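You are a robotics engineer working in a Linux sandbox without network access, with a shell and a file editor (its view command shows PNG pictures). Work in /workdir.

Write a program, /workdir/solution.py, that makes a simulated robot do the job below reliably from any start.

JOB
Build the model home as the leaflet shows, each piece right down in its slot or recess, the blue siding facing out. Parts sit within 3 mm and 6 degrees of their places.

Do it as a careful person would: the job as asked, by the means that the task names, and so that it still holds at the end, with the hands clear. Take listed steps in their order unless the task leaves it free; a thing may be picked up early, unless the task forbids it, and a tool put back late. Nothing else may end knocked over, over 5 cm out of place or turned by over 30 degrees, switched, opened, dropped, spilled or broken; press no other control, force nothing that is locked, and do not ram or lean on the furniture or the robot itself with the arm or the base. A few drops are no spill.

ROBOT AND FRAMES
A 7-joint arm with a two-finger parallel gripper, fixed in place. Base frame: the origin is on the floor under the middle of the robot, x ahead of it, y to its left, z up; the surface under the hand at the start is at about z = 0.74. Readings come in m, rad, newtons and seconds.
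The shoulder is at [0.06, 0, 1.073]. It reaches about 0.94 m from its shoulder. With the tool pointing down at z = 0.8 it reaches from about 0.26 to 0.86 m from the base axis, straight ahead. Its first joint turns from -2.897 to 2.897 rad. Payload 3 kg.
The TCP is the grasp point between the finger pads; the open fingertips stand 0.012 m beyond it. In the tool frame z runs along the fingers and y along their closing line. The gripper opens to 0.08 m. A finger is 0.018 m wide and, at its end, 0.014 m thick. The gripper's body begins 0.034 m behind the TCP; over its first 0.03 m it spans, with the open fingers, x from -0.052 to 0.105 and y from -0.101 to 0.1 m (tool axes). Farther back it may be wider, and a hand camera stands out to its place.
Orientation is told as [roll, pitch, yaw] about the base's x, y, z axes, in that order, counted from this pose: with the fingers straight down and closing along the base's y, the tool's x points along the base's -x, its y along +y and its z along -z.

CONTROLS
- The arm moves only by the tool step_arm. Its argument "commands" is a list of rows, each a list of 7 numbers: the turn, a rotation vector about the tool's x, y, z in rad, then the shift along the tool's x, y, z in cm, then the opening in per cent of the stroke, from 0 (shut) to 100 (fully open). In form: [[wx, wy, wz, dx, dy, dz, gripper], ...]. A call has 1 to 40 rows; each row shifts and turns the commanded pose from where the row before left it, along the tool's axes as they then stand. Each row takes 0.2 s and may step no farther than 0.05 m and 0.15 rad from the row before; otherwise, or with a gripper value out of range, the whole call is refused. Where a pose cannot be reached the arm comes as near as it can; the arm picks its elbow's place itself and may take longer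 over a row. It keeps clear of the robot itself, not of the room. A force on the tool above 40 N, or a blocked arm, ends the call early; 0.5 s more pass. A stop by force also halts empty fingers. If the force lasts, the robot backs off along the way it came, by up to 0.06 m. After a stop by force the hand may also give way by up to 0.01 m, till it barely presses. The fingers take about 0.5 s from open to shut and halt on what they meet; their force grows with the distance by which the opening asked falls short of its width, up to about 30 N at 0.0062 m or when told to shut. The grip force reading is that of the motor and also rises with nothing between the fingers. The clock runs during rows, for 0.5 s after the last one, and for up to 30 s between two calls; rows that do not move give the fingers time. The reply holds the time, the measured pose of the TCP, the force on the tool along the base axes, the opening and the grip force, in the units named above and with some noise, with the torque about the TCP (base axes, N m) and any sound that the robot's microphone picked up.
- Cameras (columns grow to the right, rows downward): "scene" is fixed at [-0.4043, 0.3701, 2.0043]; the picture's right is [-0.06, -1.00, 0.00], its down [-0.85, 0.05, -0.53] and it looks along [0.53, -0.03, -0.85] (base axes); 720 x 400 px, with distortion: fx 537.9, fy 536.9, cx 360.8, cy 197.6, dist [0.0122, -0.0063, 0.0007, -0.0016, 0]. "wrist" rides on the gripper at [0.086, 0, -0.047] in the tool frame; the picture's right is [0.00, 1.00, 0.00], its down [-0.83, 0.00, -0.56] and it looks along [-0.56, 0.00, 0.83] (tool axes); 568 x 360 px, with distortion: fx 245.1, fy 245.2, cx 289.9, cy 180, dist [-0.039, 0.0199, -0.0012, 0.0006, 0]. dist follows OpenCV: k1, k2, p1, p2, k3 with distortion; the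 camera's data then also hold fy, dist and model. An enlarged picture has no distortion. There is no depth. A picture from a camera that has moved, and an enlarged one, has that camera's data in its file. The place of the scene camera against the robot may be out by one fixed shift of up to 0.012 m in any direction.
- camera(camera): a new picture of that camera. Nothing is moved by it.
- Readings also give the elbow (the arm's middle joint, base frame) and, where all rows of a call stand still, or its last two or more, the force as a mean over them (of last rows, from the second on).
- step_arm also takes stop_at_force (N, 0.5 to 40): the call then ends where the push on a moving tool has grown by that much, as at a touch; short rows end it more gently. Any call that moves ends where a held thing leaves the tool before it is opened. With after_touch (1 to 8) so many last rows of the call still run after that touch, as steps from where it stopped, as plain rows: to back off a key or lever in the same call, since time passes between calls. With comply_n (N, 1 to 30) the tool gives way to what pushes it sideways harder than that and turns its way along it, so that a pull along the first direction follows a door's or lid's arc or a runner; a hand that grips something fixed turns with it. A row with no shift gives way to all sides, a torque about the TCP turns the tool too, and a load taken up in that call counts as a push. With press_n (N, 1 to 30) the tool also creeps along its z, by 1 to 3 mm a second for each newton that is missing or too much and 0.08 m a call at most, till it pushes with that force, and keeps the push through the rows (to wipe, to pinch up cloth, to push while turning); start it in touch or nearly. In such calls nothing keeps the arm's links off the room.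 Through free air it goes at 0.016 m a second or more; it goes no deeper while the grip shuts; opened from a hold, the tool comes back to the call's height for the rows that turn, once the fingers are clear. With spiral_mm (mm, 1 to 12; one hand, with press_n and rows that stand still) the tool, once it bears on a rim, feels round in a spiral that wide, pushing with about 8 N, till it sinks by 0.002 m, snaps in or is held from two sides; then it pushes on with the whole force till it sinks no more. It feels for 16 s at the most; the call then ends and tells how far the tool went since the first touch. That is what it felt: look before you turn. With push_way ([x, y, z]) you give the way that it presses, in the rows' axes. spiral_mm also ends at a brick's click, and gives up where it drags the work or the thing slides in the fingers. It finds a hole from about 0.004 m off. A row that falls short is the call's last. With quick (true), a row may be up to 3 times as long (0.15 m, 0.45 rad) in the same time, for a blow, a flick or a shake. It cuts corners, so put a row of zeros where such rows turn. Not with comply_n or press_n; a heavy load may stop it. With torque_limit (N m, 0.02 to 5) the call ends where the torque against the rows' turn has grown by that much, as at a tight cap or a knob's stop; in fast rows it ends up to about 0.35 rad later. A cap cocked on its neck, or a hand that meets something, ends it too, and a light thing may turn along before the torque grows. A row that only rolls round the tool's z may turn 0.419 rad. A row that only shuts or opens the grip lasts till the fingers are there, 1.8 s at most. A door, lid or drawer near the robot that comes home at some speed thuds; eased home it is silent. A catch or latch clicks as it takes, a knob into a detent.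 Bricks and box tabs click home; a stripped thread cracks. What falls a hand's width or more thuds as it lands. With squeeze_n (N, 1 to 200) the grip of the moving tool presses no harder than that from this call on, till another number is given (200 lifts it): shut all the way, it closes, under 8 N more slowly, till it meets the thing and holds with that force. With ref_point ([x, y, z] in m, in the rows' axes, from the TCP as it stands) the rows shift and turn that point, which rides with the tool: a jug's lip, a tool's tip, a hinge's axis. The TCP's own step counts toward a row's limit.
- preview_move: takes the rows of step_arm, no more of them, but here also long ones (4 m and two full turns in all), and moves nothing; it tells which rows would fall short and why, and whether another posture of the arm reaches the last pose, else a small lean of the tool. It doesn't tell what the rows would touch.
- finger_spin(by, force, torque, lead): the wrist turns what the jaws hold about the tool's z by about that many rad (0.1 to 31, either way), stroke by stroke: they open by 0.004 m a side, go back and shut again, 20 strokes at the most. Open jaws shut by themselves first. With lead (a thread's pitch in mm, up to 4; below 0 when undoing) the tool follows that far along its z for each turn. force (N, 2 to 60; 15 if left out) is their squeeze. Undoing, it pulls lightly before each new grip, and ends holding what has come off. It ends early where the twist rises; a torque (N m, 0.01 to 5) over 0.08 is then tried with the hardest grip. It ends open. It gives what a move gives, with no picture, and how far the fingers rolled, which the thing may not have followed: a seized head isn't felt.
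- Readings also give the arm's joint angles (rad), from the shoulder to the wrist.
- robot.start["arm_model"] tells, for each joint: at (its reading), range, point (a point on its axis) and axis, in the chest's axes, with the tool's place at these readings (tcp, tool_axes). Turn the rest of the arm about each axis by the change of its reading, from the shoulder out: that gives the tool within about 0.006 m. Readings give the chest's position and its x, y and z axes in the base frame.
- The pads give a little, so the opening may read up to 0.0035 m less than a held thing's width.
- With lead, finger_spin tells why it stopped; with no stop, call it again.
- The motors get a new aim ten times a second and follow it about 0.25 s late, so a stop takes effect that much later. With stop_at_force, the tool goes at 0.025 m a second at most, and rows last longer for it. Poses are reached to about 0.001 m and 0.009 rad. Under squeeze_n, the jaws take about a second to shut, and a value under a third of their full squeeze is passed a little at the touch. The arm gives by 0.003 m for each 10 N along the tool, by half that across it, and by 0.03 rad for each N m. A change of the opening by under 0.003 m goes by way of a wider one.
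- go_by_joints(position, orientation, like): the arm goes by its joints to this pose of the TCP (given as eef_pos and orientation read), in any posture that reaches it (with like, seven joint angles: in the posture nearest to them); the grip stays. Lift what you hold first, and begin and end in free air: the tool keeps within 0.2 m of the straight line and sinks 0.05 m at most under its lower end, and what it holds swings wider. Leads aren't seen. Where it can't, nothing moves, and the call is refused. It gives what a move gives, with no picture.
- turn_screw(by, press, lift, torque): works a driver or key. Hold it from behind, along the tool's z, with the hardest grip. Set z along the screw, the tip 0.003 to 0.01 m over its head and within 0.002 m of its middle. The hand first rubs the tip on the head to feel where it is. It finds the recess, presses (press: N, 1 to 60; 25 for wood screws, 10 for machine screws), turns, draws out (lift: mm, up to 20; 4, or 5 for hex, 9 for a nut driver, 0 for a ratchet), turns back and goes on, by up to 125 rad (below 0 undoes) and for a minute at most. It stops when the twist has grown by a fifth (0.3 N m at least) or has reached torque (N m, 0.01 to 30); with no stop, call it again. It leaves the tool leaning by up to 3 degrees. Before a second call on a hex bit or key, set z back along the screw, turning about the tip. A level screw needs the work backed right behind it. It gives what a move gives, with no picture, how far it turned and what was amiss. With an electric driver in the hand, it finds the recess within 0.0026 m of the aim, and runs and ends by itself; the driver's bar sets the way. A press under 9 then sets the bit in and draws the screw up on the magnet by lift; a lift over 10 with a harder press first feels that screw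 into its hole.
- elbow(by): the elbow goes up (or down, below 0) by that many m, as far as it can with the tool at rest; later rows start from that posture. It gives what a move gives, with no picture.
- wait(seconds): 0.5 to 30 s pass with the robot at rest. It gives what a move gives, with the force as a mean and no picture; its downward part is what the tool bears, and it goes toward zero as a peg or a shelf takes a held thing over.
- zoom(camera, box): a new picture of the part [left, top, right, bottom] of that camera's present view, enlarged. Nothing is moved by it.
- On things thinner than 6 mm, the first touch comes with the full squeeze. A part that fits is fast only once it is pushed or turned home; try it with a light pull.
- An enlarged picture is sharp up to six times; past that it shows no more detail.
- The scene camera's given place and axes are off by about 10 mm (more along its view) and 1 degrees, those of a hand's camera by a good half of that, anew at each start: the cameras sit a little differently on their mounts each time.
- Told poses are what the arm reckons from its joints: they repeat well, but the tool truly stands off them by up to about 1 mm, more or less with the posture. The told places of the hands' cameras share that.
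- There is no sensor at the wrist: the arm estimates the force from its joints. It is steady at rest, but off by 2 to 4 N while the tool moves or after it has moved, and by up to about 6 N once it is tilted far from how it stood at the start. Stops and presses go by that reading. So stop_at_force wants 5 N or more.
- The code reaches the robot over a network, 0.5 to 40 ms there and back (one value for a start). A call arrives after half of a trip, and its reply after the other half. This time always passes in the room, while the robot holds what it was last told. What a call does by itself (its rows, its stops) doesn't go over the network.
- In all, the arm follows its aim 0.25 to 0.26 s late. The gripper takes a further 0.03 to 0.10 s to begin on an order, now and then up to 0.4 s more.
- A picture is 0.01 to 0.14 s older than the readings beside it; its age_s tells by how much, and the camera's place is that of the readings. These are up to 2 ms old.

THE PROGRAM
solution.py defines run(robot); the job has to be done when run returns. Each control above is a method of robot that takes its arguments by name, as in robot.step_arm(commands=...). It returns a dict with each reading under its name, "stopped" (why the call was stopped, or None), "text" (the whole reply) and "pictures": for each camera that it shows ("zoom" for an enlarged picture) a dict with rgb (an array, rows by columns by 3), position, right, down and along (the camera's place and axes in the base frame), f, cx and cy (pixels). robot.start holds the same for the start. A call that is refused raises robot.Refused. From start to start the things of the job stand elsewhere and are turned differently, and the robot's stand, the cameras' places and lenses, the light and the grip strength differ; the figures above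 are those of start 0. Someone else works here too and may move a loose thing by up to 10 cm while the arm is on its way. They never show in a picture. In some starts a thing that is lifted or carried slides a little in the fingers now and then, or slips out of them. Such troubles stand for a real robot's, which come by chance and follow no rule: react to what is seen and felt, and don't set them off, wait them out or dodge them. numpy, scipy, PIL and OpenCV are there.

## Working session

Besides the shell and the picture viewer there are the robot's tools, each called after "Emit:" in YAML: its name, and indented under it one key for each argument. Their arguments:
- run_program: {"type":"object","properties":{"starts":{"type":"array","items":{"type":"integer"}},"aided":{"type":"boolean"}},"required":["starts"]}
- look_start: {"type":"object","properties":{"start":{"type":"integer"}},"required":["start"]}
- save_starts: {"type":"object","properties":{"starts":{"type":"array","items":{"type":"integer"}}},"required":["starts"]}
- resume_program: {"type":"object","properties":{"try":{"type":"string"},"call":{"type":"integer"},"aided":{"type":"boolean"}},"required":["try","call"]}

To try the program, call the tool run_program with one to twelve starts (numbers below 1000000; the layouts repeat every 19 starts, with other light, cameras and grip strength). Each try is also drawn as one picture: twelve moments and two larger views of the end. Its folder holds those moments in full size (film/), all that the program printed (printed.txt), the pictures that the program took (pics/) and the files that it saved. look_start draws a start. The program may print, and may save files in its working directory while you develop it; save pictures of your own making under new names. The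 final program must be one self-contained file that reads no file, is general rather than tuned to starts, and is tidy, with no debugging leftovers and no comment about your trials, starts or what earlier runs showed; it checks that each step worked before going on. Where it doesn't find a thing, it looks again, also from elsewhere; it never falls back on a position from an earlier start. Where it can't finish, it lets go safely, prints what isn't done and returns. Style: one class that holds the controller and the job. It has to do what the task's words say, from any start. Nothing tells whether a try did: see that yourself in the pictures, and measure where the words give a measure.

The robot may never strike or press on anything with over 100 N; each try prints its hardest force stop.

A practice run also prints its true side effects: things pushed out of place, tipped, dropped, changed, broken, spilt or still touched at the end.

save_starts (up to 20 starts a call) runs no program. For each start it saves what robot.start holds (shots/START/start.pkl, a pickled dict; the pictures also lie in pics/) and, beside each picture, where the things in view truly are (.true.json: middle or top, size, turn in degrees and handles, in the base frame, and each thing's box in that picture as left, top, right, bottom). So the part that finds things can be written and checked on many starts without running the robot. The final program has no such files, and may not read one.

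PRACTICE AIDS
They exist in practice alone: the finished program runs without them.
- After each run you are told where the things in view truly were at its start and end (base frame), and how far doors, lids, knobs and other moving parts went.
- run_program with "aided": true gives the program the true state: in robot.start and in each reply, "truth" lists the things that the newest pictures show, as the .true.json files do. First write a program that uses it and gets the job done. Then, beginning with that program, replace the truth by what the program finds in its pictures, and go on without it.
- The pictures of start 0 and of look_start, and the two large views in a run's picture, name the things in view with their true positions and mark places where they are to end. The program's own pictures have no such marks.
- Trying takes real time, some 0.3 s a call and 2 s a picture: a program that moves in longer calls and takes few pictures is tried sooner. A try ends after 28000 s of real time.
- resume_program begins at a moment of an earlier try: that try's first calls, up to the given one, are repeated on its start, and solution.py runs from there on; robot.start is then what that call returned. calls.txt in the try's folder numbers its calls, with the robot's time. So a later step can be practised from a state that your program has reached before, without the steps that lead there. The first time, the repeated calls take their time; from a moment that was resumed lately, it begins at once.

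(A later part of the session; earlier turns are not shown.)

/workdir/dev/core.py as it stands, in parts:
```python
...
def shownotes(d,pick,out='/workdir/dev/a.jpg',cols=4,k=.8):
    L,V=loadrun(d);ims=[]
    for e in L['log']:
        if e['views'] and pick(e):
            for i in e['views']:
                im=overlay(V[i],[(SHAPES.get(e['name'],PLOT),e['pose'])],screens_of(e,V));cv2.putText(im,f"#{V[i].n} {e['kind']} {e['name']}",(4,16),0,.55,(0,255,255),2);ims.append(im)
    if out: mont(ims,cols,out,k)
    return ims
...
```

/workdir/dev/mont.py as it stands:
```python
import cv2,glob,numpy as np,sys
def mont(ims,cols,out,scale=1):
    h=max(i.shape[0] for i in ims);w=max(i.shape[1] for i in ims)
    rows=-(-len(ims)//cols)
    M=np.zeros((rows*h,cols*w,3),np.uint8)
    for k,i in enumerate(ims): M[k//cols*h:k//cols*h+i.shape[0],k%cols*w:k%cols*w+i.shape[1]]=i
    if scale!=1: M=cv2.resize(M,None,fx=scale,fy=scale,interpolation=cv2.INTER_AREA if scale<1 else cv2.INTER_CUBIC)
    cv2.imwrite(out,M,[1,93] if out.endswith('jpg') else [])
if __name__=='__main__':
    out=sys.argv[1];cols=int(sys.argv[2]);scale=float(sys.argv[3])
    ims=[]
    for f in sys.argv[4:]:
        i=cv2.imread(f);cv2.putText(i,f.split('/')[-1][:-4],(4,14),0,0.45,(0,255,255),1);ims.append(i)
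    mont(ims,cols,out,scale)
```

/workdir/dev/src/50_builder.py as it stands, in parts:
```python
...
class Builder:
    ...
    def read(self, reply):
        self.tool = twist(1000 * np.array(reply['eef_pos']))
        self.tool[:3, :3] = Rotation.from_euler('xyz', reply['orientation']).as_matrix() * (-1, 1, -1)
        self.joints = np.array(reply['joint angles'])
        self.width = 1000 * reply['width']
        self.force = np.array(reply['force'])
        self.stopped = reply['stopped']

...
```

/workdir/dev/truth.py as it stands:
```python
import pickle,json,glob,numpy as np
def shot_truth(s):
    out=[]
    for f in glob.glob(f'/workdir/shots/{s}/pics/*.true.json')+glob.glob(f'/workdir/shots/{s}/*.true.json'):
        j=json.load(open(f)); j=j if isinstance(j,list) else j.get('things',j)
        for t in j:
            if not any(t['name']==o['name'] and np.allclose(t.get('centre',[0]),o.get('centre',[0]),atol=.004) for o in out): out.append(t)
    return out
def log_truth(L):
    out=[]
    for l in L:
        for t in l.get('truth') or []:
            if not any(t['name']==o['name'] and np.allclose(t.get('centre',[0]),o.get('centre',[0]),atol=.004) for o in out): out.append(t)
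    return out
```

Emit:
run_program:
  starts: [119,129,131,126,116,117,118,120,121,122,123,124]
  aided: true

```text
start 119: the program ran to its end; ended at 965 s after 636 calls; force stops 0; side effects: none; picture: runs/019_start119/film.png
truly, at the start (base frame, m): model plot middle [0.41, 0.528, 0.754], turned -141.0 degrees; model door wall middle [0.223, 0.646, 0.78], turned 32.0 degrees; model window wall middle [0.201, 0.682, 0.78], turned 32.0 degrees; model end wall middle [0.092, 0.713, 0.78], turned 32.0 degrees; model end wall middle [0.219, 0.793, 0.78], turned 32.0 degrees; model partition middle [0.115, 0.677, 0.78], turned 32.0 degrees; model partition middle [0.242, 0.757, 0.78], turned 32.0 degrees; model kitchen counter middle [0.555, 0.383, 0.756], turned 29.0 degrees; model sofa middle [0.464, 0.265, 0.752], turned 43.0 degrees; model bathtub middle [0.591, 0.156, 0.749], turned 64.0 degrees; model bed middle [0.522, 0.308, 0.753], turned -145.0 degrees; model porch middle [0.723, 0.498, 0.758], turned -78.0 degrees; model steps middle [0.458, 0.344, 0.748], turned 161.0 degrees; model tree middle [0.644, 0.251, 0.769], turned 57.0 degrees; model tree middle [0.644, 0.484, 0.769], turned -163.0 degrees; model roof middle [0.775, 0.329, 0.763], turned -24.0 degrees
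truly, at the end (base frame, m): model plot middle [0.41, 0.526, 0.754], turned -141.0 degrees; model door wall middle [0.39, 0.551, 0.791], turned -141.0 degrees; model window wall middle [0.461, 0.462, 0.791], turned 39.0 degrees; model end wall middle [0.533, 0.591, 0.791], turned 129.0 degrees; model porch middle [0.41, 0.598, 0.768], turned -141.0 degrees; model steps middle [0.394, 0.617, 0.758], turned -141.0 degrees; model tree middle [0.307, 0.535, 0.779], turned 99.0 degrees; model tree middle [0.463, 0.66, 0.779], turned -172.0 degrees; model roof middle [0.366, 0.459, 0.84], turned 39.0 degrees; wall holder middle [0.189, 0.699, 0.748], turned -58.0 degrees; model leaflet middle [0.597, 0.78, 0.873], turned -52.0 degrees
end wall: there is no free way for the arm
The model home is built.

start 129: the program ran to its end; ended at 1414 s after 846 calls; force stops 1, the hardest at 40 N; side effects: none; picture: runs/019_start129/film.png
truly, at the start (base frame, m): model plot middle [0.63, -0.042, 0.754], turned -93.0 degrees; model door wall middle [0.608, 0.187, 0.78], turned -10.0 degrees; model window wall middle [0.615, 0.228, 0.78], turned -10.0 degrees; model end wall middle [0.555, 0.324, 0.78], turned -10.0 degrees; model end wall middle [0.703, 0.298, 0.78], turned -10.0 degrees; model partition middle [0.548, 0.282, 0.78], turned -10.0 degrees; model partition middle [0.696, 0.257, 0.78], turned -10.0 degrees; model kitchen counter middle [0.611, -0.393, 0.756], turned -156.0 degrees; model sofa middle [0.478, -0.179, 0.752], turned -165.0 degrees; model bathtub middle [0.518, -0.433, 0.749], turned -173.0 degrees; model bed middle [0.528, -0.362, 0.753], turned 49.0 degrees; model porch middle [0.529, -0.279, 0.758], turned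 -174.0 degrees; model steps middle [0.698, -0.267, 0.748], turned -177.0 degrees; model tree middle [0.773, -0.028, 0.769], turned -31.0 degrees; model tree middle [0.77, -0.147, 0.769], turned 19.0 degrees; model roof middle [0.81, -0.388, 0.763], turned 159.0 degrees
truly, at the end (base frame, m): model plot middle [0.627, -0.042, 0.754], turned -93.0 degrees; model door wall middle [0.595, -0.04, 0.791], turned -93.0 degrees; model window wall middle [0.711, -0.047, 0.791], turned 87.0 degrees; model end wall middle [0.66, 0.094, 0.791], turned 177.0 degrees; model end wall middle [0.644, -0.18, 0.791], turned -3.0 degrees; model partition middle [0.652, -0.055, 0.791], turned -3.0 degrees; model kitchen counter middle [0.698, 0.045, 0.78], turned -93.0 degrees; model sofa middle [0.69, -0.023, 0.776], turned -93.0 degrees; model porch middle [0.62, -0.306, 0.758], turned -120.0 degrees; model steps middle [0.7, -0.395, 0.748], turned -120.0 degrees; model tree middle [0.477, -0.589, 0.769], turned -103.0 degrees; model tree middle [0.569, -0.458, 0.769], turned -3.0 degrees; model roof middle [0.652, -0.115, 0.841], turned -93.0 degrees; countertop sample middle [0.605, -0.59, 0.748], turned -96.0 degrees
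bed: it has moved
partition: it has moved
porch: it has moved
porch: it slipped out of the fingers
Stopped: the roof could not be put in its place
Not in place: roof, porch, steps, tree, tree

start 131: the program ran to its end; ended at 883 s after 590 calls; force stops 0; side effects: none; picture: runs/019_start131/film.png
truly, at the start (base frame, m): model plot middle [0.353, 0.37, 0.754], turned -42.0 degrees; model door wall middle [0.143, 0.504, 0.78], turned 35.0 degrees; model window wall middle [0.119, 0.538, 0.78], turned 35.0 degrees; model end wall middle [0.009, 0.563, 0.78], turned 35.0 degrees; model end wall middle [0.132, 0.65, 0.78], turned 35.0 degrees; model partition middle [0.034, 0.529, 0.78], turned 35.0 degrees; model partition middle [0.156, 0.615, 0.78], turned 35.0 degrees; model kitchen counter middle [0.558, 0.076, 0.756], turned 176.0 degrees; model sofa middle [0.28, 0.215, 0.752], turned -93.0 degrees; model bathtub middle [0.588, 0.306, 0.749], turned 137.0 degrees; model bed middle [0.429, 0.133, 0.753], turned -104.0 degrees; model porch middle [0.628, 0.117, 0.758], turned 109.0 degrees; model steps middle [0.546, 0.234, 0.748], turned -7.0 degrees; model tree middle [0.23, 0.255, 0.769], turned -2.0 degrees; model tree middle [0.494, 0.013, 0.769], turned -39.0 degrees; model roof middle [0.723, 0.353, 0.763], turned 72.0 degrees
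truly, at the end (base frame, m): model plot middle [0.353, 0.368, 0.754], turned -41.0 degrees; model door wall middle [0.332, 0.344, 0.791], turned -41.0 degrees; model window wall middle [0.407, 0.43, 0.791], turned 139.0 degrees; model end wall middle [0.267, 0.478, 0.791], turned -131.0 degrees; model partition middle [0.379, 0.378, 0.791], turned 48.0 degrees; model kitchen counter middle [0.329, 0.477, 0.78], turned -42.0 degrees; model sofa middle [0.377, 0.428, 0.776], turned -42.0 degrees; model bathtub middle [0.421, 0.379, 0.773], turned 138.0 degrees; model porch middle [0.282, 0.356, 0.768], turned -41.0 degrees; model steps middle [0.266, 0.337, 0.758], turned -41.0 degrees; model tree middle [0.212, 0.397, 0.779], turned 118.0 degrees; model tree middle [0.362, 0.264, 0.779], turned -51.0 degrees; model roof middle [0.426, 0.338, 0.84], turned 139.0 degrees; model leaflet middle [0.488, 0.58, 0.873], turned -44.0 degrees
The model home is built.

start 126: the program ran to its end; ended at 990 s after 637 calls; force stops 0; side effects: none; picture: runs/019_start126/film.png
truly, at the start (base frame, m): model plot middle [0.44, 0.307, 0.754], turned -42.0 degrees; model door wall middle [0.308, 0.508, 0.78], turned 55.0 degrees; model window wall middle [0.274, 0.532, 0.78], turned 55.0 degrees; model end wall middle [0.162, 0.518, 0.78], turned 55.0 degrees; model end wall middle [0.247, 0.642, 0.78], turned 55.0 degrees; model partition middle [0.196, 0.494, 0.78], turned 55.0 degrees; model partition middle [0.282, 0.618, 0.78], turned 55.0 degrees; model kitchen counter middle [0.53, 0.07, 0.756], turned 85.0 degrees; model sofa middle [0.679, -0.077, 0.752], turned -146.0 degrees; model bathtub middle [0.359, 0.183, 0.749], turned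 -41.0 degrees; model bed middle [0.441, 0.061, 0.753], turned -143.0 degrees; model porch middle [0.666, 0.318, 0.758], turned 150.0 degrees; model steps middle [0.629, 0.064, 0.748], turned -173.0 degrees; model tree middle [0.527, -0.015, 0.769], turned -91.0 degrees; model tree middle [0.651, 0.202, 0.769], turned 26.0 degrees; model roof middle [0.817, 0.218, 0.763], turned -29.0 degrees
truly, at the end (base frame, m): model plot middle [0.44, 0.302, 0.754], turned -42.0 degrees; model door wall middle [0.418, 0.278, 0.791], turned -42.0 degrees; model window wall middle [0.494, 0.363, 0.791], turned 138.0 degrees; model partition middle [0.466, 0.311, 0.791], turned 48.0 degrees; model sofa middle [0.464, 0.362, 0.776], turned -42.0 degrees; model porch middle [0.368, 0.289, 0.768], turned -42.0 degrees; model tree middle [0.447, 0.198, 0.779], turned -38.0 degrees; model roof middle [0.511, 0.269, 0.841], turned -42.0 degrees
roof: it has moved
The model home is built.

start 116: the program ran to its end; ended at 1164 s after 737 calls; force stops 0; side effects: none; picture: runs/019_start116/film.png
truly, at the start (base frame, m): model plot middle [0.476, 0.431, 0.754], turned -45.0 degrees; model door wall middle [0.277, 0.59, 0.78], turned 51.0 degrees; model window wall middle [0.245, 0.617, 0.78], turned 51.0 degrees; model end wall middle [0.132, 0.612, 0.78], turned 51.0 degrees; model end wall middle [0.227, 0.728, 0.78], turned 51.0 degrees; model partition middle [0.165, 0.585, 0.78], turned 51.0 degrees; model partition middle [0.26, 0.702, 0.78], turned 51.0 degrees; model kitchen counter middle [0.6, 0.219, 0.756], turned -14.0 degrees; model sofa middle [0.492, 0.17, 0.752], turned -31.0 degrees; model bathtub middle [0.67, 0.19, 0.749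], turned 77.0 degrees; model bed middle [0.717, -0.052, 0.753], turned -135.0 degrees; model porch middle [0.728, 0.06, 0.758], turned 172.0 degrees; model steps middle [0.612, 0.063, 0.748], turned -135.0 degrees; model tree middle [0.581, 0.118, 0.769], turned -62.0 degrees; model tree middle [0.598, 0.501, 0.769], turned -18.0 degrees; model roof middle [0.845, 0.246, 0.763], turned 81.0 degrees
truly, at the end (base frame, m): model plot middle [0.473, 0.426, 0.754], turned -44.0 degrees; model door wall middle [0.452, 0.403, 0.791], turned -44.0 degrees; model window wall middle [0.53, 0.486, 0.791], turned 136.0 degrees; model end wall middle [0.59, 0.35, 0.791], turned 47.0 degrees; model sofa middle [0.5, 0.485, 0.776], turned -44.0 degrees; model porch middle [0.402, 0.417, 0.768], turned -44.0 degrees; model tree middle [0.478, 0.322, 0.779], turned -106.0 degrees; model roof middle [0.544, 0.393, 0.84], turned 137.0 degrees; model leaflet middle [0.654, 0.667, 0.873], turned -41.0 degrees
end wall: the arm was stopped on its way (the held thing left the tool; the commanded pose is now the measured one)
tree: it slipped out of the fingers
The model home is built.

start 117: the program ran to its end; ended at 1039 s after 656 calls; force stops 0; side effects: none; picture: runs/019_start117/film.png
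truly, at the start (base frame, m): model plot middle [0.451, 0.337, 0.754], turned -44.0 degrees; model door wall middle [0.3, 0.512, 0.78], turned 38.0 degrees; model window wall middle [0.274, 0.545, 0.78], turned 38.0 degrees; model end wall middle [0.163, 0.566, 0.78], turned 38.0 degrees; model end wall middle [0.282, 0.658, 0.78], turned 38.0 degrees; model partition middle [0.189, 0.533, 0.78], turned 38.0 degrees; model partition middle [0.308, 0.624, 0.78], turned 38.0 degrees; model kitchen counter middle [0.706, 0.009, 0.756], turned 143.0 degrees; model sofa middle [0.597, -0.031, 0.752], turned -90.0 degrees; model bathtub middle [0.26, 0.29, 0.749], turned -98.0 degrees; model bed middle [0.674, -0.165, 0.753], turned 39.0 degrees; model porch middle [0.589, 0.416, 0.758], turned -15.0 degrees; model steps middle [0.451, 0.127, 0.748], turned -107.0 degrees; model tree middle [0.772, -0.019, 0.769], turned -122.0 degrees; model tree middle [0.511, 0.008, 0.769], turned -20.0 degrees; model roof middle [0.755, 0.187, 0.763], turned -89.0 degrees
truly, at the end (base frame, m): model plot middle [0.45, 0.336, 0.754], turned -44.0 degrees; model door wall middle [0.427, 0.313, 0.791], turned -44.0 degrees; model window wall middle [0.507, 0.395, 0.791], turned 136.0 degrees; model end wall middle [0.369, 0.449, 0.791], turned -134.0 degrees; model partition middle [0.476, 0.345, 0.791], turned 46.0 degrees; model kitchen counter middle [0.431, 0.446, 0.78], turned -44.0 degrees; model sofa middle [0.476, 0.395, 0.776], turned -44.0 degrees; model porch middle [0.378, 0.327, 0.768], turned -44.0 degrees; model tree middle [0.453, 0.232, 0.779], turned -157.0 degrees; model roof middle [0.521, 0.303, 0.84], turned -44.0 degrees
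The model home is built.

start 118: the program ran to its end; ended at 847 s after 580 calls; force stops 0; side effects: none; picture: runs/019_start118/film.png
truly, at the start (base frame, m): model plot middle [0.395, 0.424, 0.754], turned 145.0 degrees; model door wall middle [0.181, 0.529, 0.78], turned 40.0 degrees; model window wall middle [0.155, 0.561, 0.78], turned 40.0 degrees; model end wall middle [0.043, 0.578, 0.78], turned 40.0 degrees; model end wall middle [0.159, 0.673, 0.78], turned 40.0 degrees; model partition middle [0.07, 0.545, 0.78], turned 40.0 degrees; model partition middle [0.185, 0.641, 0.78], turned 40.0 degrees; model kitchen counter middle [0.516, 0.196, 0.756], turned 61.0 degrees; model sofa middle [0.542, 0.092, 0.752], turned 149.0 degrees; model bathtub middle [0.606, -0.049, 0.749], turned -85.0 degrees; model bed middle [0.462, 0.129, 0.753], turned 92.0 degrees; model porch middle [0.625, 0.079, 0.758], turned -134.0 degrees; model steps middle [0.568, 0.16, 0.748], turned -109.0 degrees; model tree middle [0.295, 0.268, 0.769], turned -29.0 degrees; model tree middle [0.594, 0.013, 0.769], turned -74.0 degrees; model roof middle [0.677, 0.208, 0.763], turned -42.0 degrees
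truly, at the end (base frame, m): model plot middle [0.396, 0.423, 0.754], turned 145.0 degrees; model door wall middle [0.414, 0.45, 0.791], turned 145.0 degrees; model window wall middle [0.349, 0.356, 0.791], turned -35.0 degrees; model end wall middle [0.494, 0.325, 0.791], turned 56.0 degrees; model partition middle [0.371, 0.41, 0.791], turned 55.0 degrees; model kitchen counter middle [0.432, 0.319, 0.78], turned 145.0 degrees; model sofa middle [0.38, 0.361, 0.776], turned 145.0 degrees; model porch middle [0.465, 0.444, 0.768], turned 145.0 degrees; model steps middle [0.479, 0.465, 0.758], turned 146.0 degrees; model tree middle [0.539, 0.412, 0.779], turned 79.0 degrees; model tree middle [0.375, 0.525, 0.779], turned -21.0 degrees; model roof middle [0.321, 0.447, 0.841], turned -35.0 degrees; model leaflet middle [0.621, 0.579, 0.873], turned -38.0 degrees; wall holder middle [0.141, 0.577, 0.748], turned -50.0 degrees
sofa: it has moved
The model home is built.

start 120: the program ran to its end; ended at 1014 s after 677 calls; force stops 0; side effects: none; picture: runs/019_start120/film.png
truly, at the start (base frame, m): model plot middle [0.443, 0.475, 0.754], turned -45.0 degrees; model door wall middle [0.279, 0.625, 0.78], turned 49.0 degrees; model window wall middle [0.247, 0.653, 0.78], turned 49.0 degrees; model end wall middle [0.135, 0.652, 0.78], turned 49.0 degrees; model end wall middle [0.234, 0.765, 0.78], turned 49.0 degrees; model partition middle [0.166, 0.624, 0.78], turned 49.0 degrees; model partition middle [0.266, 0.737, 0.78], turned 49.0 degrees; model kitchen counter middle [0.255, 0.453, 0.756], turned 98.0 degrees; model sofa middle [0.71, 0.203, 0.752], turned -172.0 degrees; model bathtub middle [0.71, 0.395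, 0.749], turned 87.0 degrees; model bed middle [0.644, 0.027, 0.753], turned 107.0 degrees; model porch middle [0.416, 0.298, 0.758], turned 145.0 degrees; model steps middle [0.645, 0.251, 0.748], turned -73.0 degrees; model tree middle [0.587, 0.258, 0.769], turned -69.0 degrees; model tree middle [0.449, 0.235, 0.769], turned 141.0 degrees; model roof middle [0.885, 0.252, 0.763], turned -166.0 degrees
truly, at the end (base frame, m): model plot middle [0.443, 0.472, 0.754], turned -44.0 degrees; model door wall middle [0.421, 0.449, 0.791], turned -44.0 degrees; model window wall middle [0.501, 0.531, 0.791], turned 135.0 degrees; model end wall middle [0.363, 0.586, 0.791], turned -135.0 degrees; model partition middle [0.47, 0.481, 0.791], turned 46.0 degrees; model kitchen counter middle [0.425, 0.582, 0.78], turned -45.0 degrees; model sofa middle [0.47, 0.531, 0.776], turned -45.0 degrees; model porch middle [0.372, 0.464, 0.768], turned -45.0 degrees; model tree middle [0.446, 0.368, 0.779], turned 152.0 degrees; model roof middle [0.514, 0.438, 0.84], turned 136.0 degrees; model leaflet middle [0.606, 0.749, 0.873], turned -42.0 degrees; wall holder middle [0.231, 0.668, 0.748], turned -41.0 degrees
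bed: the arm was stopped on its way (the held thing left the tool; the commanded pose is now the measured one)
window wall: the arm was stopped on its way (stopped in row 5: the held thing left the tool; the commanded pose is now the measured one)
tree: it does not go into its place
The model home is built.

start 121: the program ran to its end; ended at 760 s after 464 calls; force stops 0; side effects: none; picture: runs/019_start121/film.png
truly, at the start (base frame, m): model plot middle [0.518, 0.442, 0.754], turned -41.0 degrees; model door wall middle [0.319, 0.626, 0.78], turned 52.0 degrees; model window wall middle [0.286, 0.652, 0.78], turned 52.0 degrees; model end wall middle [0.173, 0.644, 0.78], turned 52.0 degrees; model end wall middle [0.265, 0.762, 0.78], turned 52.0 degrees; model partition middle [0.207, 0.618, 0.78], turned 52.0 degrees; model partition middle [0.299, 0.737, 0.78], turned 52.0 degrees; model kitchen counter middle [0.693, 0.102, 0.756], turned -81.0 degrees; model sofa middle [0.433, 0.319, 0.752], turned -74.0 degrees; model bathtub middle [0.618, 0.575, 0.749], turned -17.0 degrees; model bed middle [0.673, 0.262, 0.753], turned -167.0 degrees; model porch middle [0.741, 0.489, 0.758], turned 149.0 degrees; model steps middle [0.596, 0.241, 0.748], turned -62.0 degrees; model tree middle [0.36, 0.367, 0.769], turned -98.0 degrees; model tree middle [0.715, 0.32, 0.769], turned -13.0 degrees; model roof middle [0.89, 0.268, 0.763], turned -6.0 degrees
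truly, at the end (base frame, m): model plot middle [0.518, 0.44, 0.754], turned -41.0 degrees; model door wall middle [0.497, 0.416, 0.791], turned -41.0 degrees; model window wall middle [0.572, 0.502, 0.791], turned 139.0 degrees; model end wall middle [0.432, 0.549, 0.791], turned -131.0 degrees; model end wall middle [0.638, 0.369, 0.791], turned 49.0 degrees; model partition middle [0.545, 0.451, 0.791], turned 49.0 degrees; model partition middle [0.591, 0.41, 0.791], turned 49.0 degrees; model kitchen counter middle [0.494, 0.549, 0.78], turned -41.0 degrees; model sofa middle [0.542, 0.501, 0.776], turned -41.0 degrees; model bathtub middle [0.586, 0.451, 0.773], turned -41.0 degrees; model bed middle [0.632, 0.409, 0.777], turned -41.0 degrees; model porch middle [0.741, 0.489, 0.758], turned 149.0 degrees; model tree middle [0.36, 0.367, 0.769], turned -98.0 degrees; model roof middle [0.898, 0.351, 0.763], turned -9.0 degrees; countertop sample middle [0.88, 0.046, 0.748], turned -51.0 degrees; model leaflet middle [0.781, 0.674, 0.873], turned -50.0 degrees
roof: it has moved
roof: there is no way to take hold of it
Stopped: the roof could not be put in its place
Not in place: roof, porch, steps, tree, tree

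start 122: the program ran to its end; ended at 815 s after 556 calls; force stops 0; side effects: none; picture: runs/019_start122/film.png
truly, at the start (base frame, m): model plot middle [0.333, 0.351, 0.754], turned 133.0 degrees; model door wall middle [0.215, 0.546, 0.78], turned 51.0 degrees; model window wall middle [0.182, 0.573, 0.78], turned 51.0 degrees; model end wall middle [0.07, 0.567, 0.78], turned 51.0 degrees; model end wall middle [0.164, 0.684, 0.78], turned 51.0 degrees; model partition middle [0.102, 0.541, 0.78], turned 51.0 degrees; model partition middle [0.196, 0.657, 0.78], turned 51.0 degrees; model kitchen counter middle [0.419, 0.074, 0.756], turned -13.0 degrees; model sofa middle [0.586, 0.172, 0.752], turned 139.0 degrees; model bathtub middle [0.238, 0.25, 0.749], turned 151.0 degrees; model bed middle [0.502, 0.159, 0.753], turned -74.0 degrees; model porch middle [0.563, -0.076, 0.758], turned -39.0 degrees; model steps middle [0.602, 0.32, 0.748], turned 38.0 degrees; model tree middle [0.638, 0.027, 0.769], turned -138.0 degrees; model tree middle [0.564, 0.009, 0.769], turned -31.0 degrees; model roof middle [0.683, 0.248, 0.763], turned 60.0 degrees
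truly, at the end (base frame, m): model plot middle [0.333, 0.351, 0.754], turned 133.0 degrees; model door wall middle [0.356, 0.372, 0.791], turned 133.0 degrees; model window wall middle [0.272, 0.295, 0.791], turned -47.0 degrees; model end wall middle [0.408, 0.234, 0.791], turned 43.0 degrees; model partition middle [0.305, 0.343, 0.791], turned 43.0 degrees; model kitchen counter middle [0.346, 0.24, 0.78], turned 133.0 degrees; model sofa middle [0.303, 0.293, 0.776], turned 133.0 degrees; model porch middle [0.404, 0.356, 0.768], turned 133.0 degrees; model steps middle [0.423, 0.373, 0.758], turned 133.0 degrees; model tree middle [0.47, 0.309, 0.779], turned -110.0 degrees; model tree middle [0.334, 0.454, 0.779], turned 41.0 degrees; model roof middle [0.262, 0.389, 0.84], turned 133.0 degrees; model leaflet middle [0.538, 0.629, 0.873], turned -50.0 degrees; wall holder middle [0.166, 0.586, 0.748], turned -39.0 degrees
The model home is built.

start 123: the program ran to its end; ended at 1124 s after 721 calls; force stops 0; side effects: none; picture: runs/019_start123/film.png
truly, at the start (base frame, m): model plot middle [0.477, 0.421, 0.754], turned -45.0 degrees; model door wall middle [0.332, 0.586, 0.78], turned 45.0 degrees; model window wall middle [0.302, 0.615, 0.78], turned 45.0 degrees; model end wall middle [0.19, 0.621, 0.78], turned 45.0 degrees; model end wall middle [0.296, 0.728, 0.78], turned 45.0 degrees; model partition middle [0.22, 0.592, 0.78], turned 45.0 degrees; model partition middle [0.325, 0.698, 0.78], turned 45.0 degrees; model kitchen counter middle [0.597, 0.533, 0.756], turned -148.0 degrees; model sofa middle [0.354, 0.348, 0.752], turned -41.0 degrees; model bathtub middle [0.465, 0.224, 0.749], turned -95.0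 degrees; model bed middle [0.515, 0.174, 0.753], turned 67.0 degrees; model porch middle [0.771, 0.425, 0.758], turned -68.0 degrees; model steps middle [0.711, 0.098, 0.748], turned -39.0 degrees; model tree middle [0.4, 0.306, 0.769], turned 58.0 degrees; model tree middle [0.743, 0.357, 0.769], turned -31.0 degrees; model roof middle [0.775, 0.217, 0.763], turned -118.0 degrees
truly, at the end (base frame, m): model plot middle [0.477, 0.421, 0.754], turned -45.0 degrees; model door wall middle [0.455, 0.398, 0.791], turned -45.0 degrees; model window wall middle [0.535, 0.479, 0.791], turned 135.0 degrees; model end wall middle [0.398, 0.535, 0.791], turned -135.0 degrees; model partition middle [0.504, 0.43, 0.791], turned 45.0 degrees; model kitchen counter middle [0.46, 0.531, 0.78], turned -45.0 degrees; model sofa middle [0.505, 0.479, 0.776], turned -45.0 degrees; model porch middle [0.406, 0.413, 0.768], turned -45.0 degrees; model steps middle [0.388, 0.395, 0.758], turned -45.0 degrees; model tree middle [0.338, 0.458, 0.779], turned 77.0 degrees; model tree middle [0.48, 0.317, 0.779], turned -101.0 degrees; model roof middle [0.549, 0.386, 0.84], turned -45.0 degrees
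The model home is built.

start 124: the program ran to its end; ended at 1167 s after 776 calls; force stops 0; side effects: none; picture: runs/019_start124/film.png
truly, at the start (base frame, m): model plot middle [0.458, 0.412, 0.754], turned -47.0 degrees; model door wall middle [0.247, 0.548, 0.78], turned 36.0 degrees; model window wall middle [0.222, 0.581, 0.78], turned 36.0 degrees; model end wall middle [0.112, 0.605, 0.78], turned 36.0 degrees; model end wall middle [0.233, 0.694, 0.78], turned 36.0 degrees; model partition middle [0.137, 0.571, 0.78], turned 36.0 degrees; model partition middle [0.258, 0.66, 0.78], turned 36.0 degrees; model kitchen counter middle [0.55, 0.174, 0.756], turned -127.0 degrees; model sofa middle [0.663, 0.176, 0.752], turned 39.0 degrees; model bathtub middle [0.609, 0.084, 0.749], turned -135.0 degrees; model bed middle [0.505, 0.093, 0.753], turned -126.0 degrees; model porch middle [0.424, 0.176, 0.758], turned -47.0 degrees; model steps middle [0.659, 0.038, 0.748], turned 132.0 degrees; model tree middle [0.642, 0.279, 0.769], turned 161.0 degrees; model tree middle [0.633, 0.456, 0.769], turned -12.0 degrees; model roof middle [0.762, 0.238, 0.763], turned 136.0 degrees
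truly, at the end (base frame, m): model plot middle [0.458, 0.409, 0.754], turned -47.0 degrees; model door wall middle [0.435, 0.388, 0.791], turned -47.0 degrees; model window wall middle [0.518, 0.465, 0.791], turned 133.0 degrees; model end wall middle [0.383, 0.527, 0.791], turned -137.0 degrees; model partition middle [0.485, 0.417, 0.791], turned 43.0 degrees; model kitchen counter middle [0.445, 0.52, 0.78], turned -47.0 degrees; model sofa middle [0.488, 0.468, 0.776], turned -47.0 degrees; model porch middle [0.386, 0.404, 0.768], turned 133.0 degrees; model tree middle [0.456, 0.306, 0.779], turned 28.0 degrees; model roof middle [0.528, 0.371, 0.84], turned 133.0 degrees; model leaflet middle [0.656, 0.68, 0.873], turned -39.0 degrees
tree: it slipped out of the fingers
tree: the arm was stopped on its way (the held thing left the tool; the commanded pose is now the measured one)
tree: it does not go into its place
The model home is built.
```

```bash
cd /workdir; cat dev/n.sh; grep -n "roof\|>>>\|40 N\|stopped" runs/019_start129/notes.txt | cut -c1-230 | head -70
```

```text
# usage: n.sh run pattern
sed -e 's/(array(//; s/ vs truth//; s/np.float64//g; s/  */ /g; s/\[ /[/g' /workdir/runs/$1*/notes.txt | grep -E "${2:-.}" | cut -c1-170
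42:#177 >>> bed: it has moved
67:   #235 step_arm ['force: [-0.9, -0.5, -0.3]', 'mean force: [-0.1, 0.64, 7.09]', 'width: 0.0194', 'the tool went since the first touch: [-0.0045, -0.0007, -0.0039]', 'stopped in row 2: it sank and bears again, or is held from t
75:#254 >>> partition: it has moved
172:#478 t748 examine roof 1.66 vs truth [ 0.5  2.3 -0.5] yaw 179.7 tilt 0
173:#481 t752 pick roof 0.91 merit 20.7 tilt 0.35 side 0 final True vs truth [ 0.4  2.8 -0.6] yaw 179.7 tilt 0
174:#484 t756 grasp roof 11.4 z 0.1
175:#485 t756 held roof 0.96 vs truth [ 0.3  2.7 -1. ] yaw -0.4 tilt 0 by [-0.2  1.3 -0.3] [-4. -3. -2.]
176:#491 t764 held roof 0.53 vs truth [-2.  -0.1  0.5] yaw 0.3 tilt 1 by [-0.4  0.3 -0.4] [ -3. -13.  -0.]
177:#491 t764 slid roof 3.7
178:#495 t767 held roof 0.65 vs truth [-2.4  0.1  0.2] yaw 0.4 tilt 1 by [-0.5  0.4 -0.6] [ 0. 15.  1.]
180:#497 t769 entry roof (0, 0) off [-0.3 -0.3  9.2] [ 2. -4.  1.]
181:#498 t771 down roof 4.4 True off [-0.2  0.   4.4] [ 2. -4.  1.]
183:#499 t788 spiral roof 1.7 [-2.   0.5  5.9] off [ 2.1 -2.   1.7] [ -3.   2. -11.]
184:#500 t791 down roof 1.1 True off [ 1.8 -2.9  1.1] [-5.  3.  0.]
185:#507 t801 examine roof 1.67 vs truth [0.8 2.3 0. ] yaw -0.3 tilt 0
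187:#508 t801 inspect roof lift 0.9 shift 5.8 tilt 0.3 off [-4.1  4.1  0.5] [ 4. -3.  4.]
194:#536 t863 examine roof 1.91 vs truth [ 0.6  2.  -0.4] yaw -0.3 tilt 0
196:#537 t863 inspect roof lift 0.5 shift 5.4 tilt 0.4 off [-3.8  3.8  0.1] [ 6. -3.  4.]
203:#565 t925 examine roof 1.93 vs truth [ 0.8  2.1 -0.4] yaw -0.3 tilt 0
205:#566 t925 inspect roof lift 0.6 shift 5.5 tilt 0.4 off [-3.8  4.   0.1] [ 5. -4.  4.]
212:#593 t973 examine roof 1.93 vs truth [ 0.8  2.2 -0.6] yaw -0.3 tilt 0
214:#594 t973 inspect roof lift 0.4 shift 5.4 tilt 0.3 off [-4.   3.7 -0.1] [ 4. -5.  3.]
223:#632 t1049 examine roof 1.92 vs truth [ 1.   2.2 -0.5] yaw -0.3 tilt 0
225:#633 t1049 inspect roof lift 0.6 shift 5.5 tilt 0.4 off [-4.1  3.8  0. ] [ 4. -6.  4.]
228:#641 >>> porch: it has moved
235:#671 t1123 examine roof 1.90 vs truth [ 0.8  2.4 -0.4] yaw -0.3 tilt 0
237:#672 t1123 inspect roof lift 0.7 shift 5.7 tilt 0.5 off [-4.3  3.8  0.1] [ 5. -7.  4.]
244:#699 t1169 examine roof 1.95 vs truth [ 0.7  2.2 -0.4] yaw -0.4 tilt 0
246:#700 t1169 inspect roof lift 0.6 shift 5.6 tilt 0.4 off [-4.1  3.7  0.1] [ 4. -5.  2.]
253:#727 t1214 examine roof 1.93 vs truth [ 0.8  2.3 -0.4] yaw -0.3 tilt 0
255:#728 t1214 inspect roof lift 0.7 shift 5.6 tilt 0.4 off [-4.1  3.8  0.1] [ 4. -6.  4.]
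262:#755 t1260 examine roof 1.93 vs truth [ 0.8  2.3 -0.4] yaw -0.3 tilt 0
264:#756 t1260 inspect roof lift 0.6 shift 5.4 tilt 0.4 off [-3.8  3.8  0.1] [ 3. -7.  4.]
271:#781 t1298 examine roof 1.94 vs truth [ 0.9  2.2 -0.3] yaw -0.3 tilt 0
273:#782 t1298 inspect roof lift 0.8 shift 5.4 tilt 0.5 off [-3.7  4.   0.2] [ 3. -7.  3.]
280:#810 t1348 examine roof 1.92 vs truth [ 0.9  2.  -0.7] yaw -0.3 tilt 0
282:#811 t1348 inspect roof lift 0.3 shift 5.3 tilt 0.4 off [-3.8  3.7 -0.2] [ 3. -6.  4.]
287:   #823 step_arm ['force: [0.6, -0.2, 0.0]', 'width: 0.0', 'stopped in row 6: the held thing left the tool; the commanded pose is now the measured one']
288:#823 >>> porch: it slipped out of the fingers
291:   #835 step_arm ['force: [-0.6, 0.4, -1.0]', 'mean force: [0.19, 1.49, 1.78]', 'width: 0.0636', 'stops so far: 1, the hardest at 40 N', 'stopped in row 1: the force on the tool passed its limit at 40 N (the readings are from 
296:#845 >>> Stopped: the roof could not be put in its place
297:#846 >>> Not in place: roof, porch, steps, tree, tree
```

```bash
cd /workdir; grep -n "roof\|>>>" runs/019_start121/notes.txt | cut -c1-230 | head -30; for d in runs/019*; do tail -1 $d/notes.txt; done
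```

```text
159:#410 t648 examine roof 1.70 vs truth [-0.8  0.8 -0.6] yaw 179.4 tilt 0
160:#413 t653 pick roof 0.08 merit 18.5 tilt 0.50 side 0 final True vs truth [ -8.4 -82.4  -0.5] yaw -177.6 tilt 0
161:#413 >>> roof: it has moved
162:#417 t656 examine roof 0.37 0.00 0.00 vs truth [-11.6 -72.1  -0.3] yaw -175.8 tilt 0
163:#423 t664 examine roof 1.63 1.55 1.55 vs truth [-0.7  1.2 -0.4] yaw 179.4 tilt 0
164:#423 >>> roof: there is no way to take hold of it
165:#427 t672 examine roof 1.64 1.56 1.56 vs truth [-0.2  0.9 -0.4] yaw 179.4 tilt 0
166:#427 >>> roof: there is no way to take hold of it
167:#431 t682 examine roof 1.66 vs truth [-1.   0.9 -0.4] yaw 179.4 tilt 0
168:#431 >>> roof: there is no way to take hold of it
169:#435 t690 examine roof 1.65 vs truth [-0.8  1.  -0.3] yaw 179.4 tilt 0
170:#435 >>> roof: there is no way to take hold of it
171:#439 t699 examine roof 1.65 vs truth [-0.5  1.1 -0.3] yaw 179.4 tilt 0
172:#439 >>> roof: there is no way to take hold of it
173:#443 t709 examine roof 1.65 vs truth [-0.4  1.  -0.4] yaw 179.4 tilt 0
174:#443 >>> roof: there is no way to take hold of it
175:#447 t718 examine roof 1.67 vs truth [-0.5  1.  -0.6] yaw 179.4 tilt 0
176:#447 >>> roof: there is no way to take hold of it
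177:#451 t726 examine roof 1.67 vs truth [-0.4  1.1 -0.6] yaw 179.4 tilt 0
178:#451 >>> roof: there is no way to take hold of it
179:#455 t735 examine roof 1.65 1.57 1.57 vs truth [-0.7  1.1 -0.4] yaw 179.4 tilt 0
180:#455 >>> roof: there is no way to take hold of it
181:#459 t744 examine roof 1.67 vs truth [-0.6  1.2 -0.4] yaw 179.4 tilt 0
182:#459 >>> roof: there is no way to take hold of it
183:#463 t753 examine roof 1.66 vs truth [-0.7  1.3 -0.2] yaw 179.4 tilt 0
184:#463 >>> roof: there is no way to take hold of it
185:#463 >>> Stopped: the roof could not be put in its place
186:#464 >>> Not in place: roof, porch, steps, tree, tree
real 2435s cpu 161s rss 338 sim 1164s calls 737 pics 224 mount [-1.3  2.2  3.2] [ 1.2 12.9 14.2]
real 2263s cpu 114s rss 341 sim 1039s calls 656 pics 200 mount [ 0.9 -1.7  9.1] [-13.9  -8.1  -8.1]
real 1807s cpu 93s rss 339 sim 846s calls 580 pics 188 mount [ 1.1  5.2 -7.1] [-3.8 -2.8 -0.3]
real 2122s cpu 109s rss 332 sim 965s calls 636 pics 197 mount [-0.3  4.3  4.4] [-13.2  -4.7  -7.3]
real 2168s cpu 122s rss 333 sim 1014s calls 677 pics 216 mount [ 4.2 -0.1  2.1] [-9.1  2.5  7.7]
real 1647s cpu 151s rss 333 sim 760s calls 464 pics 160 mount [  7.6   1.6 -14.7] [ 4.4 -4.1 -2. ]
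real 1809s cpu 91s rss 329 sim 815s calls 556 pics 181 mount [-8.5  0.6  3.8] [ 0.7 -8.2  4.3]
real 2298s cpu 192s rss 358 sim 1124s calls 721 pics 242 mount [ -1.3  -0.4 -13.7] [-8.5  0.4  9.1]
real 2408s cpu 139s rss 339 sim 1167s calls 776 pics 239 mount [-2.4  4.6 -0.3] [-3.2 -4.1  0.7]
real 2047s cpu 117s rss 329 sim 990s calls 637 pics 197 mount [0.  4.5 4.1] [ 7.9 11.  -3.1]
real 2697s cpu 240s rss 338 sim 1414s calls 846 pics 270 mount [ 2.4 -2.5 15.7] [-7.1  7.3 -7.7]
real 1928s cpu 122s rss 331 sim 883s calls 590 pics 186 mount [-5.1  2.8 -4.1] [  1.4 -10.3  -9.7]
```

```bash
cd /workdir; sed -n 150,215p runs/019_start129/notes.txt | cut -c1-330; sed -n 282,297p runs/019_start129/notes.txt | cut -c1-400
```

```text
#424 t663 entry end wall (0, 0) off [ 0.2 -0.2 12.7] [ 0. -3. -3.]
#425 t666 down end wall 8.5 True off [0.2 0.1 8.5] [ 2. -3. -3.]
#426 t670 down end wall -0.0 True off [ 0.7  0.5 -0. ] [ 0. -2. -3.]
#434 t683 examine end wall 1.87 1.23 vs truth [1.5 2.2 0.3] yaw 0.4 tilt 0
#435 t683 plot plot 0.70 0.61 vs truth [ 1.6  2.3 -0. ] yaw -0.5 tilt 0 moved [ 0.3  1.4 -0.1] [0. 0. 2.]
#435 t683 inspect end wall lift 0.3 shift 0.2 tilt 0.1 off [-0.1  0.1  0.3] [-0.  2. -2.]
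#440 t691 examine door wall 1.65 1.50 vs truth [-0.4  1.2 -0.6] yaw 0.2 tilt 0
#443 t695 pick door wall 0.55 merit 22.0 tilt 0.17 side 0 final True vs truth [-0.5  1.  -0. ] yaw -1.1 tilt 0
#446 t700 grasp door wall 5.7 z 0.8
#447 t700 held door wall 0.99 vs truth [-0.7 -0.7  1. ] yaw -0.6 tilt 0 by [-0.   1.1  1.2] [-1. 17.  4.]
#452 t706 held door wall 0.99 vs truth [-1.7  1.4  1.5] yaw -0.5 tilt 0 by [0.  0.3 1.5] [-0. -4. -7.]
#453 t706 plot plot 0.77 0.69 vs truth [0.  1.2 0.1] yaw -0.5 tilt 0 moved [-1.6 -1.1  0.1] [ 1. -0. -1.]
#456 t711 held door wall 0.99 vs truth [-1.5  0.9  1.4] yaw -0.6 tilt 0 by [ 0.  -0.   1.6] [-0.  0. -1.]
#457 t711 plot plot 0.72 0.64 vs truth [-0.   1.  -0.3] yaw -0.5 tilt 0 moved [-0.  -0.1 -0.3] [ 0. -0.  0.]
#459 t717 down door wall 0.5 True off [ 0.4  6.  10.5] [-2.  2. -1.]
#459 t717 gauge door wall 0.5
#461 t719 entry door wall (0, 0) off [ 0.9  0.1 18.6] [  3. -49.  -1.]
#463 t725 end door wall False [-1.3  3.5  1.1] off [-2.2 -0.  10.8] [  5. -51.  -3.]
#465 t731 down door wall 0.1 True off [0.6 0.4 0.1] [ 3. -0.  1.]
#472 t740 examine door wall 1.84 1.65 vs truth [-0.3  1.4 -0.3] yaw -0.5 tilt 0
#473 t740 plot plot 0.61 0.55 vs truth [ 1.   1.8 -0.1] yaw -0.4 tilt 0 moved [ 1.   0.8 -0.1] [0. 0. 1.]
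#473 t740 inspect door wall lift -0.2 shift 0.8 tilt 0.1 off [-0.6 -0.4 -0.3] [-2. -1. -1.]
#478 t748 examine roof 1.66 vs truth [ 0.5  2.3 -0.5] yaw 179.7 tilt 0
#481 t752 pick roof 0.91 merit 20.7 tilt 0.35 side 0 final True vs truth [ 0.4  2.8 -0.6] yaw 179.7 tilt 0
#484 t756 grasp roof 11.4 z 0.1
#485 t756 held roof 0.96 vs truth [ 0.3  2.7 -1. ] yaw -0.4 tilt 0 by [-0.2  1.3 -0.3] [-4. -3. -2.]
#491 t764 held roof 0.53 vs truth [-2.  -0.1  0.5] yaw 0.3 tilt 1 by [-0.4  0.3 -0.4] [ -3. -13.  -0.]
#491 t764 slid roof 3.7
#495 t767 held roof 0.65 vs truth [-2.4  0.1  0.2] yaw 0.4 tilt 1 by [-0.5  0.4 -0.6] [ 0. 15.  1.]
#496 t767 plot plot 0.89 0.89 vs truth [ 0.7  1.7 -0. ] yaw -0.7 tilt 0 moved [-0.3 -0.1 -0. ] [-0. -0. -4.]
#497 t769 entry roof (0, 0) off [-0.3 -0.3  9.2] [ 2. -4.  1.]
#498 t771 down roof 4.4 True off [-0.2  0.   4.4] [ 2. -4.  1.]
   #499 step_arm ['force: [-2.0, 0.5, 5.9]', 'mean force: [-0.86, 0.18, 6.33]', 'width: 0.0112', 'the tool went since the first touch: [0.0015, 0.0027, -0.0028]']
#499 t788 spiral roof 1.7 [-2.   0.5  5.9] off [ 2.1 -2.   1.7] [ -3.   2. -11.]
#500 t791 down roof 1.1 True off [ 1.8 -2.9  1.1] [-5.  3.  0.]
#507 t801 examine roof 1.67 vs truth [0.8 2.3 0. ] yaw -0.3 tilt 0
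#508 t801 plot plot 0.86 0.58 vs truth [ 1.2  1.8 -0.3] yaw -0.6 tilt 0 moved [ 0.6  0.1 -0.3] [ 1. -1.  1.]
#508 t801 inspect roof lift 0.9 shift 5.8 tilt 0.3 off [-4.1  4.1  0.5] [ 4. -3.  4.]
#512 t809 examine tree 1.74 vs truth [ 0.7  2.1 -0.1] yaw -26.6 tilt 0
#516 t829 pick tree 0.88 merit 8.0 tilt 0.35 side 0 final False vs truth [-0.4  0.7  0.1] yaw -26.5 tilt 0
#519 t834 grasp tree 19.8 z 0.6
#520 t834 held tree 0.90 vs truth [-0.9  0.3 -0.3] yaw -146.5 tilt 0 by [ 0.4  1.2 -0.5] [  1. -11.   0.]
#526 t842 held tree 0.88 vs truth [-1.1  0.9 -0.2] yaw -147.4 tilt 1 by [ 0.5  0.  -0.5] [ 0. -8. -0.]
#528 t850 down tree -0.0 False off [-39.4 346.5  -9.7] [  -2.    5. -992.]
#536 t863 examine roof 1.91 vs truth [ 0.6  2.  -0.4] yaw -0.3 tilt 0
#537 t863 plot plot 0.78 0.72 vs truth [1.4 1.7 0.2] yaw -0.5 tilt 0 moved [ 0.1 -0.1  0.2] [ 0. -0.  1.]
#537 t863 inspect roof lift 0.5 shift 5.4 tilt 0.4 off [-3.8  3.8  0.1] [ 6. -3.  4.]
#541 t870 examine tree 1.46 1.51 0.50 0.51 0.53 0.53 0.34 1.45 1.45 vs truth [ 0.5  2.6 -0.7] yaw 43.0 tilt 0
#545 t892 pick tree 0.93 merit 18.7 tilt 0.35 side 0 final False vs truth [-0.2  1.   0.1] yaw 43.0 tilt 0
#548 t897 grasp tree 19.6 z 0.6
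#549 t897 held tree 0.86 vs truth [-0.5  0.1  0.2] yaw 102.1 tilt 1 by [-0.3  1.2  0.2] [3. 3. 0.]
#555 t905 held tree 0.63 vs truth [-1.4  0.5  0.3] yaw 103.1 tilt 4 by [-0.1  1.  -0.6] [1. 0. 0.]
#557 t913 down tree 1.1 True off [ -45.1 -681.1   -8.9] [   1.    1. 1634.]
#565 t925 examine roof 1.93 vs truth [ 0.8  2.1 -0.4] yaw -0.3 tilt 0
#566 t925 plot plot 0.83 0.52 vs truth [1.3 1.8 0.3] yaw -0.5 tilt 0 moved [-0.   0.1  0.3] [ 0. -0. -0.]
#566 t925 inspect roof lift 0.6 shift 5.5 tilt 0.4 off [-3.8  4.   0.1] [ 5. -4.  4.]
#570 t933 examine steps 1.65 1.33 vs truth [0.7 1.7 0.8] yaw -0.5 tilt 0
#575 t943 pick steps 0.84 merit 8.9 tilt 0.00 side 0 final False vs truth [-1.1  1.1 -0. ] yaw -0.4 tilt 0
#578 t947 grasp steps 27.5 z -0.0
#579 t947 held steps 0.57 vs truth [-1.1  2.3  0.2] yaw 0.4 tilt 0 by [0.2 0.8 0.2] [ 0. -4. -1.]
#583 t952 held steps 0.66 vs truth [-0.5  0.3 -0.9] yaw 0.6 tilt 0 by [ 0.3  0.  -1.2] [ 0.  5. -0.]
#585 t960 down steps -0.1 True off [-174.5  394.8  -10.4] [   0.   -2. -461.]
#593 t973 examine roof 1.93 vs truth [ 0.8  2.2 -0.6] yaw -0.3 tilt 0
#594 t973 plot plot 0.81 0.78 vs truth [1.5 1.7 0.1] yaw -0.5 tilt 0 moved [ 0.2 -0.1  0.1] [-0. -0.  0.]
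#594 t973 inspect roof lift 0.4 shift 5.4 tilt 0.3 off [-4.   3.7 -0.1] [ 4. -5.  3.]
#598 t981 examine porch 1.30 1.09 1.11 0.96 0.96 0.44 0.44 1.37 1.38 vs truth [ 1.3  1.5 -0.6] yaw -179.9 tilt 0
#811 t1348 inspect roof lift 0.3 shift 5.3 tilt 0.4 off [-3.8  3.7 -0.2] [ 3. -6.  4.]
#815 t1355 examine porch 1.50 1.45 1.05 1.04 1.03 0.76 0.76 1.58 1.64 vs truth [-0.1  2.2 -1.7] yaw -0.3 tilt 0
#818 t1364 pick porch 0.49 merit 16.7 tilt 0.00 side 0 final False vs truth [0.9 2.9 0. ] yaw 0.5 tilt 0
#821 t1368 grasp porch 63.4 z 0.4
#822 t1368 held porch 0.81 vs truth [ 0.5 -0.8 -0.3] yaw -179.7 tilt 0 by [-0.5  1.1 -0.4] [-1. 18. -0.]
   #823 step_arm ['force: [0.6, -0.2, 0.0]', 'width: 0.0', 'stopped in row 6: the held thing left the tool; the commanded pose is now the measured one']
#823 >>> porch: it slipped out of the fingers
#829 t1380 examine porch 1.44 1.39 0.95 0.95 0.54 0.53 0.72 1.64 1.67 1.67 0.00 0.00 vs truth [ 0.6  2.5 -1.4] yaw -179.8 tilt 0
#832 t1391 pick porch 0.97 merit 16.7 tilt 0.17 side 0 final False vs truth [0.7 2.8 0. ] yaw -179.9 tilt 0
   #835 step_arm ['force: [-0.6, 0.4, -1.0]', 'mean force: [0.19, 1.49, 1.78]', 'width: 0.0636', 'stops so far: 1, the hardest at 40 N', 'stopped in row 1: the force on the tool passed its limit at 40 N (the readings are from after the stop); the commanded pose is now the measured one']
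#835 t1395 grasp porch 63.6 z 0.3
#836 t1395 held porch 0.90 vs truth [ 0.1  2.5 -0.2] yaw -0.2 tilt 0 by [ 0.1  1.3 -0.2] [ 1. 14. -2.]
#840 t1398 held porch 0.77 vs truth [ 1.   2.2 -0.3] yaw -0.3 tilt 0 by [-0.1  0.1 -0.1] [ 1. 13. -1.]
#842 t1407 down porch -0.0 True off [  63.9 -308.6  -10. ] [  -3.    1. -467.]
#845 >>> Stopped: the roof could not be put in its place
#846 >>> Not in place: roof, porch, steps, tree, tree
```

```bash
cd /workdir; export OMP_NUM_THREADS=1; cat > /tmp/t.py <<'E'
exec(open('/workdir/dev/core.py').read())
shownotes('019_start129',lambda e:e['name'] in('roof','plot') and 478<=e['n']<=508,cols=3,k=1)
E
python3 /tmp/t.py
```

```text
(no output)
```

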